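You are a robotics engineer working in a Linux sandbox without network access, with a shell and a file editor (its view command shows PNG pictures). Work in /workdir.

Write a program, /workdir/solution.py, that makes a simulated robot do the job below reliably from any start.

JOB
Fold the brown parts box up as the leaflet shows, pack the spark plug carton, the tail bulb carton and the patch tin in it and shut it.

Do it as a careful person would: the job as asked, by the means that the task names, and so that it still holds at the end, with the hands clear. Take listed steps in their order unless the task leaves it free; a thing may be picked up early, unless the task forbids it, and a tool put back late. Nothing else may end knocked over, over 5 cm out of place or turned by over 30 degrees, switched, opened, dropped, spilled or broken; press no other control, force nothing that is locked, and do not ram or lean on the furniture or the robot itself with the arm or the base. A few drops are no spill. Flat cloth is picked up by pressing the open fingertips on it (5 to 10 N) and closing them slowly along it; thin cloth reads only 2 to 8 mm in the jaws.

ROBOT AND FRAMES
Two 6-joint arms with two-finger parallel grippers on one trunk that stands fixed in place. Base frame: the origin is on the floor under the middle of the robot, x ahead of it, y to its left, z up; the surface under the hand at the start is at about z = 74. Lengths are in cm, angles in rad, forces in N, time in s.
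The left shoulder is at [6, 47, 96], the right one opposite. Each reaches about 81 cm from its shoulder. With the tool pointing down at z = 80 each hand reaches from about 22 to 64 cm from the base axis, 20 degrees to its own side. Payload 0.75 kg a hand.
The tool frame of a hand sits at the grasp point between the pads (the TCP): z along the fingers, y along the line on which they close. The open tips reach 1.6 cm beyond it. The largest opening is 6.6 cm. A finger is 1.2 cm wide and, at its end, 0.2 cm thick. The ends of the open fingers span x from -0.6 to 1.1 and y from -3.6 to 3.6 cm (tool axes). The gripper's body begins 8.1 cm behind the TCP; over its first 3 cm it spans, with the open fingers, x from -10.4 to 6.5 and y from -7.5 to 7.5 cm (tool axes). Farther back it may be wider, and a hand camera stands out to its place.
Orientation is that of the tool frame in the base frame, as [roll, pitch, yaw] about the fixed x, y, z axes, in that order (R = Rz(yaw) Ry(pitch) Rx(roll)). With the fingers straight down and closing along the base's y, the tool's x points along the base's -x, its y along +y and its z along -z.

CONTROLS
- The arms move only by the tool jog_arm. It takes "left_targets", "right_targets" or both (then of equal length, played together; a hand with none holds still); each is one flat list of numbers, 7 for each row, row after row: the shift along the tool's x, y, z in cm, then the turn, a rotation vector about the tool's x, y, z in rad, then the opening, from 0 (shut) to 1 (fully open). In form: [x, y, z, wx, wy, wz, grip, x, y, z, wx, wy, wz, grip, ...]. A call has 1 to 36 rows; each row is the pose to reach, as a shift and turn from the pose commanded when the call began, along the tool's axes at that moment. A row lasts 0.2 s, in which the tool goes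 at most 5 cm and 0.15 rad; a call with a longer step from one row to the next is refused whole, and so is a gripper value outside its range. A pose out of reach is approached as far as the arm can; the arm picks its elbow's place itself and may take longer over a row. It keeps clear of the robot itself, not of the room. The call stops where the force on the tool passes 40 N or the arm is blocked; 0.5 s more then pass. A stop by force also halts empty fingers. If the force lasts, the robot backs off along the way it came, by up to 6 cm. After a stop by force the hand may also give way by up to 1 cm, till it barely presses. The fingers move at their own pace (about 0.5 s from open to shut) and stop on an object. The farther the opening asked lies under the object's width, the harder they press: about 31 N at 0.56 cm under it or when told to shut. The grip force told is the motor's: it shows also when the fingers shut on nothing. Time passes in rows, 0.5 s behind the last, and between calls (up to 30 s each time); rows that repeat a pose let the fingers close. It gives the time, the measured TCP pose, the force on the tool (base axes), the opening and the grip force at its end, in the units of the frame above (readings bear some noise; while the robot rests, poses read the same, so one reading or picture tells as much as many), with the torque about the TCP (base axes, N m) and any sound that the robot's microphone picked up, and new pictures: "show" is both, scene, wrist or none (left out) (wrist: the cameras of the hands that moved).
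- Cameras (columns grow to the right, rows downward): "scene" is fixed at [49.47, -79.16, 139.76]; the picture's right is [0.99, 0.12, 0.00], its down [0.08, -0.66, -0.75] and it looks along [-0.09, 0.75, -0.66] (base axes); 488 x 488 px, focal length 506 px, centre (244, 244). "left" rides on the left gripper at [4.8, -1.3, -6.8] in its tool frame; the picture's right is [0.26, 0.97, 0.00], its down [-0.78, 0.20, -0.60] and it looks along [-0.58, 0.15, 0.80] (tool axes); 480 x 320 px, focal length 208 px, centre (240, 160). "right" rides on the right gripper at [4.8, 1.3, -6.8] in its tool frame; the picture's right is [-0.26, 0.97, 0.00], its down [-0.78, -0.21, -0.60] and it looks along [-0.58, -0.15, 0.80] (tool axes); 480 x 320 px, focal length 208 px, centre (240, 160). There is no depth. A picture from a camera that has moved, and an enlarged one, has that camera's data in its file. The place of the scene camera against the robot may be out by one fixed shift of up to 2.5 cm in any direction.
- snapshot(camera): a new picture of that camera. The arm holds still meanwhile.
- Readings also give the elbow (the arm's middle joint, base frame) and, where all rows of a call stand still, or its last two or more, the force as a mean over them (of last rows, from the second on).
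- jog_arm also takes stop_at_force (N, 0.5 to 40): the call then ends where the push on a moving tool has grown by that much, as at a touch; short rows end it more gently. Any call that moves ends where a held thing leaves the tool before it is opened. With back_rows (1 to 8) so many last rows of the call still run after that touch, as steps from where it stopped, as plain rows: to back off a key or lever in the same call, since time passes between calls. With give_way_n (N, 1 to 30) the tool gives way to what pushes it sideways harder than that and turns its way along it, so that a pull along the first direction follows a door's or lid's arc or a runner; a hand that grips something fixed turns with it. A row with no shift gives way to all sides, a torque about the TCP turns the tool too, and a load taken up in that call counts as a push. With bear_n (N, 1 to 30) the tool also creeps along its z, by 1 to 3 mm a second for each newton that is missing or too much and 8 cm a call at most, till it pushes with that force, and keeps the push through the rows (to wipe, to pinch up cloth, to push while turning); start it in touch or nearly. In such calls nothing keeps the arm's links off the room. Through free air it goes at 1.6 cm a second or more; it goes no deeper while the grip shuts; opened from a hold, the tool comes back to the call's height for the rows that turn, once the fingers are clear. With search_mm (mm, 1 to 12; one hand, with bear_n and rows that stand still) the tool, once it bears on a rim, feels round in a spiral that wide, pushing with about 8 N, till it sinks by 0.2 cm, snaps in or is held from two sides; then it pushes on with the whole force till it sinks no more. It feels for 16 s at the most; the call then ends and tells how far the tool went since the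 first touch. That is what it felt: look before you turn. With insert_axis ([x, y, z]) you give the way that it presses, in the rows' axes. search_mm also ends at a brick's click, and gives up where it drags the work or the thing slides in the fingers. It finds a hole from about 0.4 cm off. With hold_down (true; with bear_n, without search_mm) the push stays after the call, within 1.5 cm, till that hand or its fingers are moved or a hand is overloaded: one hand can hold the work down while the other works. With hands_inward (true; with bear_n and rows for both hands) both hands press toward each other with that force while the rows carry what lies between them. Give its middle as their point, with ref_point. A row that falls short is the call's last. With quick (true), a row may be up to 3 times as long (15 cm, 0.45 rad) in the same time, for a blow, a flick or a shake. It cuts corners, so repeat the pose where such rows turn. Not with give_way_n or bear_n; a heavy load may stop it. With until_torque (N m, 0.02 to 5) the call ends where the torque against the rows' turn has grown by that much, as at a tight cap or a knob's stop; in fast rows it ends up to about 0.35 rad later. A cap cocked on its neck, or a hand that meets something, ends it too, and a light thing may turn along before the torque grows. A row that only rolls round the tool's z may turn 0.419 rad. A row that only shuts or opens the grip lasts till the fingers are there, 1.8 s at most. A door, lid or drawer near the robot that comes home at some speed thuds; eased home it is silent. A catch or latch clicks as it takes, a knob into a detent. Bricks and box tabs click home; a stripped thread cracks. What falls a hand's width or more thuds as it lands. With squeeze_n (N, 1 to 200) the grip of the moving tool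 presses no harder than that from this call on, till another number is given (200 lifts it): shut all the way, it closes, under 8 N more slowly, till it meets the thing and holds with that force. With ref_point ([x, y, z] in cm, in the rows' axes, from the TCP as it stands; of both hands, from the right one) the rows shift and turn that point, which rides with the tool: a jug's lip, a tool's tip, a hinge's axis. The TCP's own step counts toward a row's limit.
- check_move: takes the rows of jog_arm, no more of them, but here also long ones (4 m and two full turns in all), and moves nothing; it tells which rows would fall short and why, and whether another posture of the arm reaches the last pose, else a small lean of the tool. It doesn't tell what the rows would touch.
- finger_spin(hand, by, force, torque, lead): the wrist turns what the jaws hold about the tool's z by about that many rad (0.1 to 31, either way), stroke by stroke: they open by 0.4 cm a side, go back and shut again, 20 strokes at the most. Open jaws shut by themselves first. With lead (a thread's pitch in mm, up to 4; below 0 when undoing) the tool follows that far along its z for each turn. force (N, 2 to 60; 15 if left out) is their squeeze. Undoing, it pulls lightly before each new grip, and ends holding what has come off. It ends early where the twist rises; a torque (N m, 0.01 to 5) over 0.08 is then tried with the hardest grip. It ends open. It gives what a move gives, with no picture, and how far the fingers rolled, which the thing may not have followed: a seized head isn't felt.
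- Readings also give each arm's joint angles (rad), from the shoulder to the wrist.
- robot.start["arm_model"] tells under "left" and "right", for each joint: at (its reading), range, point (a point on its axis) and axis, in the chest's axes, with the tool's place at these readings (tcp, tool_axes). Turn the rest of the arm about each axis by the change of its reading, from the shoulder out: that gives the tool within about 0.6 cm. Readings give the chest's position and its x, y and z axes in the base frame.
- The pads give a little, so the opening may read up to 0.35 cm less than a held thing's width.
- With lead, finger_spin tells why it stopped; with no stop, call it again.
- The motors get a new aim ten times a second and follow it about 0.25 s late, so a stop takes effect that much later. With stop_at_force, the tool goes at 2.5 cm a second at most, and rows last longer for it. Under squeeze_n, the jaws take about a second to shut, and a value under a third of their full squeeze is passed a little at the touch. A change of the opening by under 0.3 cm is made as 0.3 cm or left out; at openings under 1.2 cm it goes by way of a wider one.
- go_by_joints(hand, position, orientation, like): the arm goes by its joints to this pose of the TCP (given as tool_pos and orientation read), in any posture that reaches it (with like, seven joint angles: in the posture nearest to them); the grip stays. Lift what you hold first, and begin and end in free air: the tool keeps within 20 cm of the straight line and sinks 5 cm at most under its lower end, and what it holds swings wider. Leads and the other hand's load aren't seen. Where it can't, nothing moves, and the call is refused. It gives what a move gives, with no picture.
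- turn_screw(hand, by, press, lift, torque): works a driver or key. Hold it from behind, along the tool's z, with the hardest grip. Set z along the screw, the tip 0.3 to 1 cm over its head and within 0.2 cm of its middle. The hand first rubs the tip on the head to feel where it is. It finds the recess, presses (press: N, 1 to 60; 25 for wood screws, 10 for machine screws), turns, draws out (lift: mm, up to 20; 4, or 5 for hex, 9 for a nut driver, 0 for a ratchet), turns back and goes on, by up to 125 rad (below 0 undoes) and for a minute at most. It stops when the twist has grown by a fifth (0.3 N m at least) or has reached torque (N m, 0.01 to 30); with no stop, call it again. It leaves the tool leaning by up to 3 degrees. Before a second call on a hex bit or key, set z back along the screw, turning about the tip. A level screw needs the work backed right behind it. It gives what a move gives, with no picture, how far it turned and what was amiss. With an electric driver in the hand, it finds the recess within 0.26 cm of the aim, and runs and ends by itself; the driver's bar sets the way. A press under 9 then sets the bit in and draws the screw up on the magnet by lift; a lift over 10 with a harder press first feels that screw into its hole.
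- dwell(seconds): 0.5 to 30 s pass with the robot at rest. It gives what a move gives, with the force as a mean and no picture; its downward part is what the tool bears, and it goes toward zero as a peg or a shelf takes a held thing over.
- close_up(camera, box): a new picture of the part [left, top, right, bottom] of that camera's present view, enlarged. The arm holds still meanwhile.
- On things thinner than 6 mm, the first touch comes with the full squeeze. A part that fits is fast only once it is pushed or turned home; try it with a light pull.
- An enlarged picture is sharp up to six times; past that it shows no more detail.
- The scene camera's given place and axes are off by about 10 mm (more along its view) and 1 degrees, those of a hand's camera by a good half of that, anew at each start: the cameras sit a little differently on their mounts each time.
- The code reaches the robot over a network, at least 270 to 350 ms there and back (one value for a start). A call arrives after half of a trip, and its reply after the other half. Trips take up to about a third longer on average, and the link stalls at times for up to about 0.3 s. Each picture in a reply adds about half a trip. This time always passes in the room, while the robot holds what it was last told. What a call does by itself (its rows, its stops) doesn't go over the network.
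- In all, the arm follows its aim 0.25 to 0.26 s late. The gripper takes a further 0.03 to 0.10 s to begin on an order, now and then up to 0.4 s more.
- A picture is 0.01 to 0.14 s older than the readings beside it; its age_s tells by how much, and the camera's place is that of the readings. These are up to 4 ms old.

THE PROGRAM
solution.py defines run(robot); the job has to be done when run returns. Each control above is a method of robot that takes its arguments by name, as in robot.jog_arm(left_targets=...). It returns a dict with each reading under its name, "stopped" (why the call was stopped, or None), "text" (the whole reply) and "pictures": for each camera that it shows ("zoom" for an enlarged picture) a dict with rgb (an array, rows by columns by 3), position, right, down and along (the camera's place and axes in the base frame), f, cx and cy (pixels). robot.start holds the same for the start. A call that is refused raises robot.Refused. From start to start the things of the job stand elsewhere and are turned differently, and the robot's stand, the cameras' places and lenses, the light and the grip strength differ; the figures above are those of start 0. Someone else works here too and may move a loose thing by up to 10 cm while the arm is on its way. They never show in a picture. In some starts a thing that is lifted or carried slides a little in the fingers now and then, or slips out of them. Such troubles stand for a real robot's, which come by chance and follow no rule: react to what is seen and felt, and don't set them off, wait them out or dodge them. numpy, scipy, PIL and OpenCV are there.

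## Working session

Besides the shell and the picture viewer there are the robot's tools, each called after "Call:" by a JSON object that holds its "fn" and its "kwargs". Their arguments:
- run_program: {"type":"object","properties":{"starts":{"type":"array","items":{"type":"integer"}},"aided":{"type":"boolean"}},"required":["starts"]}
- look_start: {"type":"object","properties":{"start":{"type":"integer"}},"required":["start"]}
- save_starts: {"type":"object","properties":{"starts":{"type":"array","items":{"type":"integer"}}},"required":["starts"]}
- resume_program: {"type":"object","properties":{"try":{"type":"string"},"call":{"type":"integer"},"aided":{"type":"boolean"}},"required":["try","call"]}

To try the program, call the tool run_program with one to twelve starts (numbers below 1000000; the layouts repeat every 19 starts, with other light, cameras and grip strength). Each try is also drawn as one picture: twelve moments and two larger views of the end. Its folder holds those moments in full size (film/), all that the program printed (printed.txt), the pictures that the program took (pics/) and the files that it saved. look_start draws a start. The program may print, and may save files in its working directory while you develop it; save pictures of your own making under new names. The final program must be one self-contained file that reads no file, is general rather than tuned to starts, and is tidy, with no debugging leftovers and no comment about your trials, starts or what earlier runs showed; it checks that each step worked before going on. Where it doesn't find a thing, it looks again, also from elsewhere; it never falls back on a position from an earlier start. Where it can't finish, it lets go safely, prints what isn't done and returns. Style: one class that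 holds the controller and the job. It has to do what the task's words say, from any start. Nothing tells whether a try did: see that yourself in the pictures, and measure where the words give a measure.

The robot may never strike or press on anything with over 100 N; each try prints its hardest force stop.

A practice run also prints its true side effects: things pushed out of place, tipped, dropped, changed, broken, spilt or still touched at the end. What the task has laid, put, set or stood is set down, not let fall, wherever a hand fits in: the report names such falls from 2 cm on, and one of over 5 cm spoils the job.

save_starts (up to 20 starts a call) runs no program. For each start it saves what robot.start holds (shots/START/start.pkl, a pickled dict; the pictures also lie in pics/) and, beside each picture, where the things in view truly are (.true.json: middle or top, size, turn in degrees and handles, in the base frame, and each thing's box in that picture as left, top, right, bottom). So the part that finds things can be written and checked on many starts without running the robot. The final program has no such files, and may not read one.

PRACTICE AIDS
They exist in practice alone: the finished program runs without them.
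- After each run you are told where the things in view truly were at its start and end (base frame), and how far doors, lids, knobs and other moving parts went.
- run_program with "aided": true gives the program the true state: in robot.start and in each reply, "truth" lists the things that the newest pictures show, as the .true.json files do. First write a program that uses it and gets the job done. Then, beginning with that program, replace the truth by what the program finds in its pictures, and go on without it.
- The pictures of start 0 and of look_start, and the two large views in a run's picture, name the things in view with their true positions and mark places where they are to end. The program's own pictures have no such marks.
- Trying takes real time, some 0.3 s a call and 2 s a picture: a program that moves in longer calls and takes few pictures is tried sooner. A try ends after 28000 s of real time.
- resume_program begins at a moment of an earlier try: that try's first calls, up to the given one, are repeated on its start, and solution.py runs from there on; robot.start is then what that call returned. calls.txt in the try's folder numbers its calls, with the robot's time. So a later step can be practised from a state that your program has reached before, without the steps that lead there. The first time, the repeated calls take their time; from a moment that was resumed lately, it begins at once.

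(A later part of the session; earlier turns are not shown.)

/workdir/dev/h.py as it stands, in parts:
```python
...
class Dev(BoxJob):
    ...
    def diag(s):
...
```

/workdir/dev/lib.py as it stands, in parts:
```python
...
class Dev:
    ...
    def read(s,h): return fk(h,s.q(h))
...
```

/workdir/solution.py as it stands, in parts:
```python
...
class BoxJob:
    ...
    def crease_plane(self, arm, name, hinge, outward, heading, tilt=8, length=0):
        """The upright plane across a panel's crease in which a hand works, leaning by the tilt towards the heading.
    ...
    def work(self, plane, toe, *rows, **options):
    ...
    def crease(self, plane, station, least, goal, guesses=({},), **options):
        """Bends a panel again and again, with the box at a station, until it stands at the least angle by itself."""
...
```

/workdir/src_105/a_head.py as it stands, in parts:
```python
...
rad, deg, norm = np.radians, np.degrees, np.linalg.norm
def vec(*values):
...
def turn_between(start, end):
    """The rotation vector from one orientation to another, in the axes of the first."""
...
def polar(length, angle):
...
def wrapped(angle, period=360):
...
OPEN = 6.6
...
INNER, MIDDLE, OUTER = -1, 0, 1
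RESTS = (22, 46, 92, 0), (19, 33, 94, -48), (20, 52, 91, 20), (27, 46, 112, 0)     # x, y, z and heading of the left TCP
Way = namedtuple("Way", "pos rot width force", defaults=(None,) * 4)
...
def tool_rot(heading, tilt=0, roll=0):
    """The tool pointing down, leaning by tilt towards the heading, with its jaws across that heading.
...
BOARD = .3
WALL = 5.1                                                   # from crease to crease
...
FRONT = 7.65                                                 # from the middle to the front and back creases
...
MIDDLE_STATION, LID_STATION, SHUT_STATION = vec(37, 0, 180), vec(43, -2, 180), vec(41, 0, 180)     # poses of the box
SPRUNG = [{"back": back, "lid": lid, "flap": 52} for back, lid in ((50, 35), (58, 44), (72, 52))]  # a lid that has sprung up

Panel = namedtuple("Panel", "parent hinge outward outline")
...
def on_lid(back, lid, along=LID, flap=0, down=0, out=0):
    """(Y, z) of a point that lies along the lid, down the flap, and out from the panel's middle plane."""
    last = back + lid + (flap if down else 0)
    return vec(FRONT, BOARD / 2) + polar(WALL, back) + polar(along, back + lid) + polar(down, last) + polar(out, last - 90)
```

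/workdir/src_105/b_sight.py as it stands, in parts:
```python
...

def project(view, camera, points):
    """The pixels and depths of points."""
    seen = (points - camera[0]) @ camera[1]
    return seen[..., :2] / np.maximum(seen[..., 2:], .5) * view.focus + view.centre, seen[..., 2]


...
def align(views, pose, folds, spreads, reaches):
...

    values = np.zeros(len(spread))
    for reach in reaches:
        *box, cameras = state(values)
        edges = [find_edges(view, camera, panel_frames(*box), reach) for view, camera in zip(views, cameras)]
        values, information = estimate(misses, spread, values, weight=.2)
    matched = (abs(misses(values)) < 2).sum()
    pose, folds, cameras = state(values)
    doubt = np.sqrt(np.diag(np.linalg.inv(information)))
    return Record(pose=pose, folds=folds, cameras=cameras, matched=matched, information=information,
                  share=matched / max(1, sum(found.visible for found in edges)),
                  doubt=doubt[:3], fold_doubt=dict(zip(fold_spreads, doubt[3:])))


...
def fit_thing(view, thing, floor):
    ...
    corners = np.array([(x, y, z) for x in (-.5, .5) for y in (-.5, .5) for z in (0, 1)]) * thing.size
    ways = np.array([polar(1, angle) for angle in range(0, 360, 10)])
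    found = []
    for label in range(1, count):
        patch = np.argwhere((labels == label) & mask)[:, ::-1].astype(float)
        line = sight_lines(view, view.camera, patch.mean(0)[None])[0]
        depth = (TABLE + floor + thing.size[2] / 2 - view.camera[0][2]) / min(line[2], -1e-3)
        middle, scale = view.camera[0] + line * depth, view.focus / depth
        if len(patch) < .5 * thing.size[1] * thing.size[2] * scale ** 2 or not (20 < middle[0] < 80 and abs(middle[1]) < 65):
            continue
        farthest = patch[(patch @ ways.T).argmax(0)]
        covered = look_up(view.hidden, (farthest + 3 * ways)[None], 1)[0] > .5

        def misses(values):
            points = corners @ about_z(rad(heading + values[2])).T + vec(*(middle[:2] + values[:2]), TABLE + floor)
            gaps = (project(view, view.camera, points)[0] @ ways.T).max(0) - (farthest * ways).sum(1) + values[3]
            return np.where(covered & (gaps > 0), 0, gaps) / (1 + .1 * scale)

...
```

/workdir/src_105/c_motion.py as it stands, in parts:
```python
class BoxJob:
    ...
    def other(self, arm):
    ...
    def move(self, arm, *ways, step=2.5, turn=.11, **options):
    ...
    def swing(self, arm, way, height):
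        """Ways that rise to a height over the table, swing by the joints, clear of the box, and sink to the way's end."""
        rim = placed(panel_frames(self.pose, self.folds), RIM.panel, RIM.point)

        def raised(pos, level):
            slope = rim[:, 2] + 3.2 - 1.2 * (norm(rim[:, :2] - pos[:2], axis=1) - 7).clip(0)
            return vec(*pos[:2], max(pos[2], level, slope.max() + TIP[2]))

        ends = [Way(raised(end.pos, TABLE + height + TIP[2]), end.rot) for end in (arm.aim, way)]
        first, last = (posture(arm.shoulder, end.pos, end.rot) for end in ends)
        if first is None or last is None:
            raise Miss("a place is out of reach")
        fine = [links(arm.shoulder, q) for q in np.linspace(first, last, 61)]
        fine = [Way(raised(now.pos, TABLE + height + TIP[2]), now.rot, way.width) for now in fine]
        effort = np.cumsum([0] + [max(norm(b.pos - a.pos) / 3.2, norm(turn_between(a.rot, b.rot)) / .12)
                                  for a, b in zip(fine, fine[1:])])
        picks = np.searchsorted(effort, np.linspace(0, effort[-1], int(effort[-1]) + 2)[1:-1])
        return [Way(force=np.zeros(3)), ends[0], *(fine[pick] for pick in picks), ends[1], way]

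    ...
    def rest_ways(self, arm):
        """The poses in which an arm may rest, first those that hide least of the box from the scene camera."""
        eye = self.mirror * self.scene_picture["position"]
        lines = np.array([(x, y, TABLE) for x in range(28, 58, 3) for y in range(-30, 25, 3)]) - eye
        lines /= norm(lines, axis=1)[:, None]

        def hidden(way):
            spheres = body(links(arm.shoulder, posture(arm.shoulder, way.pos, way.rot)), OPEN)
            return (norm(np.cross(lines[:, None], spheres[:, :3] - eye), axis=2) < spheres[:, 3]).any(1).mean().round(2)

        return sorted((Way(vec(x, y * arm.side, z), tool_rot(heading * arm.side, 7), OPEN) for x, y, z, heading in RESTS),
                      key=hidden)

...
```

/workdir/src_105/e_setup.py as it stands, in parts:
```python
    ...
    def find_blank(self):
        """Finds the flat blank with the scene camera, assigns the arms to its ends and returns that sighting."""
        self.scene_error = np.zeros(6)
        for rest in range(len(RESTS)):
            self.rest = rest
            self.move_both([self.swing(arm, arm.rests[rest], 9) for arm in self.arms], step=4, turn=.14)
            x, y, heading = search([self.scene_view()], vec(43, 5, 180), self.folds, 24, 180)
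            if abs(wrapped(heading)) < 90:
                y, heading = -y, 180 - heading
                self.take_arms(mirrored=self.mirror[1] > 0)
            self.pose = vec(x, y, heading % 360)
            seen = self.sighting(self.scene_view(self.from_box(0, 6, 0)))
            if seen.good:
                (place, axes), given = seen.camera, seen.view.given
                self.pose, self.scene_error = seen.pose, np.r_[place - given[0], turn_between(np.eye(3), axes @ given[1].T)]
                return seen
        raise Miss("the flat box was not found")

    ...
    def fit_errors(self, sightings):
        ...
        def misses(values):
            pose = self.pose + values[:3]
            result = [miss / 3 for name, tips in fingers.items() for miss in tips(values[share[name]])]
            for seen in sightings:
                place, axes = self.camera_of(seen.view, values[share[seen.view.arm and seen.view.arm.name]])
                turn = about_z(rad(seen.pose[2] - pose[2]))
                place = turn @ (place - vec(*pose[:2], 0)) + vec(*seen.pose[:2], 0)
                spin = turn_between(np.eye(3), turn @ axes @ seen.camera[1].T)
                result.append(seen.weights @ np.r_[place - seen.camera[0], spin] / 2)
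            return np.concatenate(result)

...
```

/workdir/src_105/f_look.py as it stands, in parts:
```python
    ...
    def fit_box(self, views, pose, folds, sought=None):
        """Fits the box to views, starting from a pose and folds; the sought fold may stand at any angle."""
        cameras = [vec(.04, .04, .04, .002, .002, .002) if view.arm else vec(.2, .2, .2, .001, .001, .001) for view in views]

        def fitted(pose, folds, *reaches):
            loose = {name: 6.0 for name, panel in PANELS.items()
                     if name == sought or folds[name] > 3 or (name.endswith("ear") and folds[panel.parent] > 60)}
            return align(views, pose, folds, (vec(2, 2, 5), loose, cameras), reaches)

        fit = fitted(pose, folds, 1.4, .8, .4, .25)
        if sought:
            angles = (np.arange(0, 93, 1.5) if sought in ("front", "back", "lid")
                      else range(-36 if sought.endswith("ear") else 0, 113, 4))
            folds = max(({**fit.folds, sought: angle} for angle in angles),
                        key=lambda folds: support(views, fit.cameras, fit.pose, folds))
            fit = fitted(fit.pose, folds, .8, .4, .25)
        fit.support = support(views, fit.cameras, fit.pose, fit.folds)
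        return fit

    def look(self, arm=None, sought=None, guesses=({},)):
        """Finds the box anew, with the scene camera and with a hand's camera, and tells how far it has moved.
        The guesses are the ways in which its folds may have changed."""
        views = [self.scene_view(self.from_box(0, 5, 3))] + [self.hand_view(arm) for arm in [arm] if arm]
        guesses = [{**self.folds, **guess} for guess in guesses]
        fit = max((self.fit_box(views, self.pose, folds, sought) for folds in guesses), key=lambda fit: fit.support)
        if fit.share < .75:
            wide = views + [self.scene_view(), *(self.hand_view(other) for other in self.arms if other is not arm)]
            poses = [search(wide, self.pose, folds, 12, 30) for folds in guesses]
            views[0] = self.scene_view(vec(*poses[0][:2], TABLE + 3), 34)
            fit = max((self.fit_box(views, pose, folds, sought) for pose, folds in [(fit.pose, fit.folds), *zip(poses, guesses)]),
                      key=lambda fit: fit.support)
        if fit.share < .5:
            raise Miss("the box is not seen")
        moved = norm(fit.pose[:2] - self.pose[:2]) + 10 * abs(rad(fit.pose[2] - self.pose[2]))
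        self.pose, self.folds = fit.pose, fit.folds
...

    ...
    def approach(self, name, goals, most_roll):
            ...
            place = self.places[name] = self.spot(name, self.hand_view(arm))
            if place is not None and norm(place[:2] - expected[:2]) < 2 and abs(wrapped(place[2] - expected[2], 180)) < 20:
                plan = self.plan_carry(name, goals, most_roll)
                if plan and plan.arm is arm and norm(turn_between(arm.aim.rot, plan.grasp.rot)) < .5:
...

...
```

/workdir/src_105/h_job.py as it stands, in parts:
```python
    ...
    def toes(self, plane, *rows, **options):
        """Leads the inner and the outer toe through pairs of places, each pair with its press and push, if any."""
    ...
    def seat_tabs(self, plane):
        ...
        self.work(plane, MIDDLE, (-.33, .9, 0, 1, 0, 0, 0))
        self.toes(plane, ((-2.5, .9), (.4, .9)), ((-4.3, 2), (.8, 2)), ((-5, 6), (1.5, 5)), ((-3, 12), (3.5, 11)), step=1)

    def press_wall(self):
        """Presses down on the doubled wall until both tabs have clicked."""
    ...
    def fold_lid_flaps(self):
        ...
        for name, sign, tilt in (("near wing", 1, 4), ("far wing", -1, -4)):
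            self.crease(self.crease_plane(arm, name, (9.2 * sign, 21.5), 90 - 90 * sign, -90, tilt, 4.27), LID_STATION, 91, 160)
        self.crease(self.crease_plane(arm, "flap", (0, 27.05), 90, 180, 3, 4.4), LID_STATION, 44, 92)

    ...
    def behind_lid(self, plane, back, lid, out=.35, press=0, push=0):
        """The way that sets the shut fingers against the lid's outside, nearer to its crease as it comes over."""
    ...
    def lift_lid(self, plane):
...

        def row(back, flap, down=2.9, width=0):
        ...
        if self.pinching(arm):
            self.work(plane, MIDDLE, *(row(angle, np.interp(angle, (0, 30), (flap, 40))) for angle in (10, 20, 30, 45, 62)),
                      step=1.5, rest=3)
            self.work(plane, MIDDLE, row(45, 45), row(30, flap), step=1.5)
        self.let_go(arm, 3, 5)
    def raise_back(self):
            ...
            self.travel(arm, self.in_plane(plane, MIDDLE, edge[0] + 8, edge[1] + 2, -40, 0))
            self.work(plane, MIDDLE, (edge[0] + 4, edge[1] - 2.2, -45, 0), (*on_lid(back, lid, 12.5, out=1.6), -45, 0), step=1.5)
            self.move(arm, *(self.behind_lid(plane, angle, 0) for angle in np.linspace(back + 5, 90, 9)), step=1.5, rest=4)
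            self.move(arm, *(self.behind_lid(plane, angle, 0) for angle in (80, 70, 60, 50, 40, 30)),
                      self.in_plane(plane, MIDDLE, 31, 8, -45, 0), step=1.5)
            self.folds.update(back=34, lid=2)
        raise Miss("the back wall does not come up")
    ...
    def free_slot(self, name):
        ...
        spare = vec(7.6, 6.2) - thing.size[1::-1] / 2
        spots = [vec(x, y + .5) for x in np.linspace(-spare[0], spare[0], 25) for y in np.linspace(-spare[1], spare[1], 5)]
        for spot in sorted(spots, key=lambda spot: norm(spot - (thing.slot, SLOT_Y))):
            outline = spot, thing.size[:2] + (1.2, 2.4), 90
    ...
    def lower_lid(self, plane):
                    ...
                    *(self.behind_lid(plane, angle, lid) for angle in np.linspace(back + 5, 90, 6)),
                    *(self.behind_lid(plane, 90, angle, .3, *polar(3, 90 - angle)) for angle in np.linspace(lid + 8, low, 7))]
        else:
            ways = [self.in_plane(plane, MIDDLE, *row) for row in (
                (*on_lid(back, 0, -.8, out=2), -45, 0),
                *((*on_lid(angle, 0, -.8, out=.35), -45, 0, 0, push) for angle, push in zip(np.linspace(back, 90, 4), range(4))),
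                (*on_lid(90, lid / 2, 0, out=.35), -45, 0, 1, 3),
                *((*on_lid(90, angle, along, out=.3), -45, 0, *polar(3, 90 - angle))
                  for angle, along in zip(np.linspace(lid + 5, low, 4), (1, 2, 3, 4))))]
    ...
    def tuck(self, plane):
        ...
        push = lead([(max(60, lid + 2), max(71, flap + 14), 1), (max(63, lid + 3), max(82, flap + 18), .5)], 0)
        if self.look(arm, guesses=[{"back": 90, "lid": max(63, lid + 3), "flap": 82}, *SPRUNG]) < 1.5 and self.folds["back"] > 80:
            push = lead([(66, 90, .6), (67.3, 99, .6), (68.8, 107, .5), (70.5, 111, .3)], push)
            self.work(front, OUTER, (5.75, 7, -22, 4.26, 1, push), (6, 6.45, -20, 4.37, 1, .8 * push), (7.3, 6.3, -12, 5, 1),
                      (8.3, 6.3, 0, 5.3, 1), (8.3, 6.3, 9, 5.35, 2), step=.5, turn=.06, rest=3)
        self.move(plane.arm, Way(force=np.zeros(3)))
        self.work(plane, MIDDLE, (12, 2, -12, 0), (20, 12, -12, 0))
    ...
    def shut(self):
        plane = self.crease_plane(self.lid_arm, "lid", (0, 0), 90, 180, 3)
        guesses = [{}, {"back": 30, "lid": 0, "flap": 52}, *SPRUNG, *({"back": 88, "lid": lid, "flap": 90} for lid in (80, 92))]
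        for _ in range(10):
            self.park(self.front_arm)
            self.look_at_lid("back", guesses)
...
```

```bash
cd /workdir; python3 - <<'E'
def sub(p,*pairs):
    s=open(p).read()
    for a,b in pairs:
        assert s.count(a)==1,(p,a)
        s=s.replace(a,b)
    open(p,'w').write(s)
sub('src/a_head.py',
('''SPRUNG = [{"back": back, "lid": lid, "flap": 52} for back, lid in ((50, 35), (58, 44), (72, 52))]  # a lid that has sprung up
''','''
# the folds of a lid that has been let go half way down
SPRUNG = [{"back": back, "lid": lid, "flap": 52} for back, lid in ((50, 35), (58, 44), (72, 52))]
'''),
('''    return vec(FRONT, BOARD / 2) + polar(WALL, back) + polar(along, back + lid) + polar(down, last) + polar(out, last - 90)''',
'''    crease = vec(FRONT, BOARD / 2) + polar(WALL, back)
    return crease + polar(along, back + lid) + polar(down, last) + polar(out, last - 90)'''))
sub('src/b_sight.py',
('''        if len(patch) < .5 * thing.size[1] * thing.size[2] * scale ** 2 or not (20 < middle[0] < 80 and abs(middle[1]) < 65):
''','''        on_table = 20 < middle[0] < 80 and abs(middle[1]) < 65
        if not on_table or len(patch) < .5 * thing.size[1] * thing.size[2] * scale ** 2:
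'''),
('''    doubt = np.sqrt(np.diag(np.linalg.inv(information)))
''',''),
('''share=matched / max(1, sum(found.visible for found in edges)),
                  doubt=doubt[:3], fold_doubt=dict(zip(fold_spreads, doubt[3:])))''','''share=matched / max(1, sum(found.visible for found in edges)))'''))
sub('src/c_motion.py',
('"""Ways that rise to a height over the table, swing by the joints, clear of the box, and sink to the way\'s end."""','"""Ways that rise to a height over the table, swing by the joints clear of the box, and sink to the goal."""'),
('''        return sorted((Way(vec(x, y * arm.side, z), tool_rot(heading * arm.side, 7), OPEN) for x, y, z, heading in RESTS),
                      key=hidden)''','''        ways = [Way(vec(x, y * arm.side, z), tool_rot(heading * arm.side, 7), OPEN) for x, y, z, heading in RESTS]
        return sorted(ways, key=hidden)'''))
sub('src/e_setup.py',
('''                (place, axes), given = seen.camera, seen.view.given
                self.pose, self.scene_error = seen.pose, np.r_[place - given[0], turn_between(np.eye(3), axes @ given[1].T)]
''','''                self.pose, self.scene_error = seen.pose, camera_error(seen.view.given, seen.camera)
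'''),
('''                spin = turn_between(np.eye(3), turn @ axes @ seen.camera[1].T)
                result.append(seen.weights @ np.r_[place - seen.camera[0], spin] / 2)
''','''                result.append(seen.weights @ camera_error(seen.camera, (place, turn @ axes)) / 2)
'''))
sub('src/b_sight.py',
('''def project(view, camera, points):''','''def camera_error(camera, other):
    """The error by which a camera is shifted into another."""
    return np.r_[other[0] - camera[0], turn_between(np.eye(3), other[1] @ camera[1].T)]


def project(view, camera, points):'''))
sub('src/f_look.py',
('''        cameras = [vec(.04, .04, .04, .002, .002, .002) if view.arm else vec(.2, .2, .2, .001, .001, .001) for view in views]
''','''        cameras = [np.repeat((.04, .002) if view.arm else (.2, .001), 3) for view in views]
'''),
('''            fit = max((self.fit_box(views, pose, folds, sought) for pose, folds in [(fit.pose, fit.folds), *zip(poses, guesses)]),
                      key=lambda fit: fit.support)
''','''            starts = [(fit.pose, fit.folds), *zip(poses, guesses)]
            fit = max((self.fit_box(views, *start, sought) for start in starts), key=lambda fit: fit.support)
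'''),
('''            if place is not None and norm(place[:2] - expected[:2]) < 2 and abs(wrapped(place[2] - expected[2], 180)) < 20:
''','''            if place is None:
                continue
            if norm(place[:2] - expected[:2]) < 2 and abs(wrapped(place[2] - expected[2], 180)) < 20:
'''))
sub('src/h_job.py',
('''        self.toes(plane, ((-2.5, .9), (.4, .9)), ((-4.3, 2), (.8, 2)), ((-5, 6), (1.5, 5)), ((-3, 12), (3.5, 11)), step=1)
''','''        self.toes(plane, ((-2.5, .9), (.4, .9)), ((-4.3, 2), (.8, 2)), ((-5, 6), (1.5, 5)), ((-3, 12), (3.5, 11)),
                  step=1)
'''),
('''            self.crease(self.crease_plane(arm, name, (9.2 * sign, 21.5), 90 - 90 * sign, -90, tilt, 4.27), LID_STATION, 91, 160)
''','''            plane = self.crease_plane(arm, name, (9.2 * sign, 21.5), 90 - 90 * sign, -90, tilt, 4.27)
            self.crease(plane, LID_STATION, 91, 160)
'''),
('''            self.work(plane, MIDDLE, *(row(angle, np.interp(angle, (0, 30), (flap, 40))) for angle in (10, 20, 30, 45, 62)),
                      step=1.5, rest=3)
''','''            rows = [row(angle, np.interp(angle, (0, 30), (flap, 40))) for angle in (10, 20, 30, 45, 62)]
            self.work(plane, MIDDLE, *rows, step=1.5, rest=3)
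'''),
('''            self.work(plane, MIDDLE, (edge[0] + 4, edge[1] - 2.2, -45, 0), (*on_lid(back, lid, 12.5, out=1.6), -45, 0), step=1.5)
            self.move(arm, *(self.behind_lid(plane, angle, 0) for angle in np.linspace(back + 5, 90, 9)), step=1.5, rest=4)
''','''            self.work(plane, MIDDLE, (edge[0] + 4, edge[1] - 2.2, -45, 0), (*on_lid(back, lid, 12.5, out=1.6), -45, 0),
                      step=1.5)
            self.move(arm, *(self.behind_lid(plane, angle, 0) for angle in np.linspace(back + 5, 90, 9)),
                      step=1.5, rest=4)
'''),
('''        spots = [vec(x, y + .5) for x in np.linspace(-spare[0], spare[0], 25) for y in np.linspace(-spare[1], spare[1], 5)]
''','''        spots = [spare * (x, y) + (0, .5) for x in np.linspace(-1, 1, 25) for y in np.linspace(-1, 1, 5)]
'''),
('''                    *(self.behind_lid(plane, 90, angle, .3, *polar(3, 90 - angle)) for angle in np.linspace(lid + 8, low, 7))]
''','''                    *(self.behind_lid(plane, 90, angle, .3, *polar(3, 90 - angle))
                      for angle in np.linspace(lid + 8, low, 7))]
'''),
('''                *((*on_lid(angle, 0, -.8, out=.35), -45, 0, 0, push) for angle, push in zip(np.linspace(back, 90, 4), range(4))),
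''','''                *((*on_lid(angle, 0, -.8, out=.35), -45, 0, 0, push)
                  for push, angle in enumerate(np.linspace(back, 90, 4))),
'''),
('''        if self.look(arm, guesses=[{"back": 90, "lid": max(63, lid + 3), "flap": 82}, *SPRUNG]) < 1.5 and self.folds["back"] > 80:
''','''        moved = self.look(arm, guesses=[{"back": 90, "lid": max(63, lid + 3), "flap": 82}, *SPRUNG])
        if moved < 1.5 and self.folds["back"] > 80:
'''),
('''            self.work(front, OUTER, (5.75, 7, -22, 4.26, 1, push), (6, 6.45, -20, 4.37, 1, .8 * push), (7.3, 6.3, -12, 5, 1),
                      (8.3, 6.3, 0, 5.3, 1), (8.3, 6.3, 9, 5.35, 2), step=.5, turn=.06, rest=3)
''','''            self.work(front, OUTER, (5.75, 7, -22, 4.26, 1, push), (6, 6.45, -20, 4.37, 1, .8 * push),
                      (7.3, 6.3, -12, 5, 1), (8.3, 6.3, 0, 5.3, 1), (8.3, 6.3, 9, 5.35, 2), step=.5, turn=.06, rest=3)
'''),
('''        guesses = [{}, {"back": 30, "lid": 0, "flap": 52}, *SPRUNG, *({"back": 88, "lid": lid, "flap": 90} for lid in (80, 92))]
''','''        guesses = [{}, {"back": 30, "lid": 0, "flap": 52}, *SPRUNG,
                   *({"back": 88, "lid": lid, "flap": 90} for lid in (80, 92))]
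'''))
E
sed -i 's/ +-%.1f'"'"'%(f.folds\[name\],f.fold_doubt\[name\])/'"'"'%f.folds[name]/' tools/v2.py
awk 'length>120{print FILENAME":"FNR": "$0}' src/*.py; python3 /tmp/t609.py | head -3; cd /tmp && python3 /workdir/tools/mock.py '[0,2,7]' 'clear_table fold_sides fold_ears fold_front fold_lid_flaps raise_back pack shut' | sed -E 's/[0-9]+ [a-z_]+; //g' | cut -c1-250; cd /workdir; tools/mk.sh; tail -5 solution.py
```

```text
search [ 42.   -1.  142.5]
[ 41.5  -1.5 142.5] True [-2.85 -3.14  1.76] [0.66 1.04 0.35]
[ 42.1   -0.09 143.11] 0.47297297297297297 -18.261858461404547
0 t=1127 calls 364 looks 51 0 [] 
2 t=1137 calls 367 looks 51 0 [] 
7 t=1147 calls 367 looks 51 0 [] 
        print("The box is folded, packed and shut.")


def run(robot):
    BoxJob(robot).run()
```

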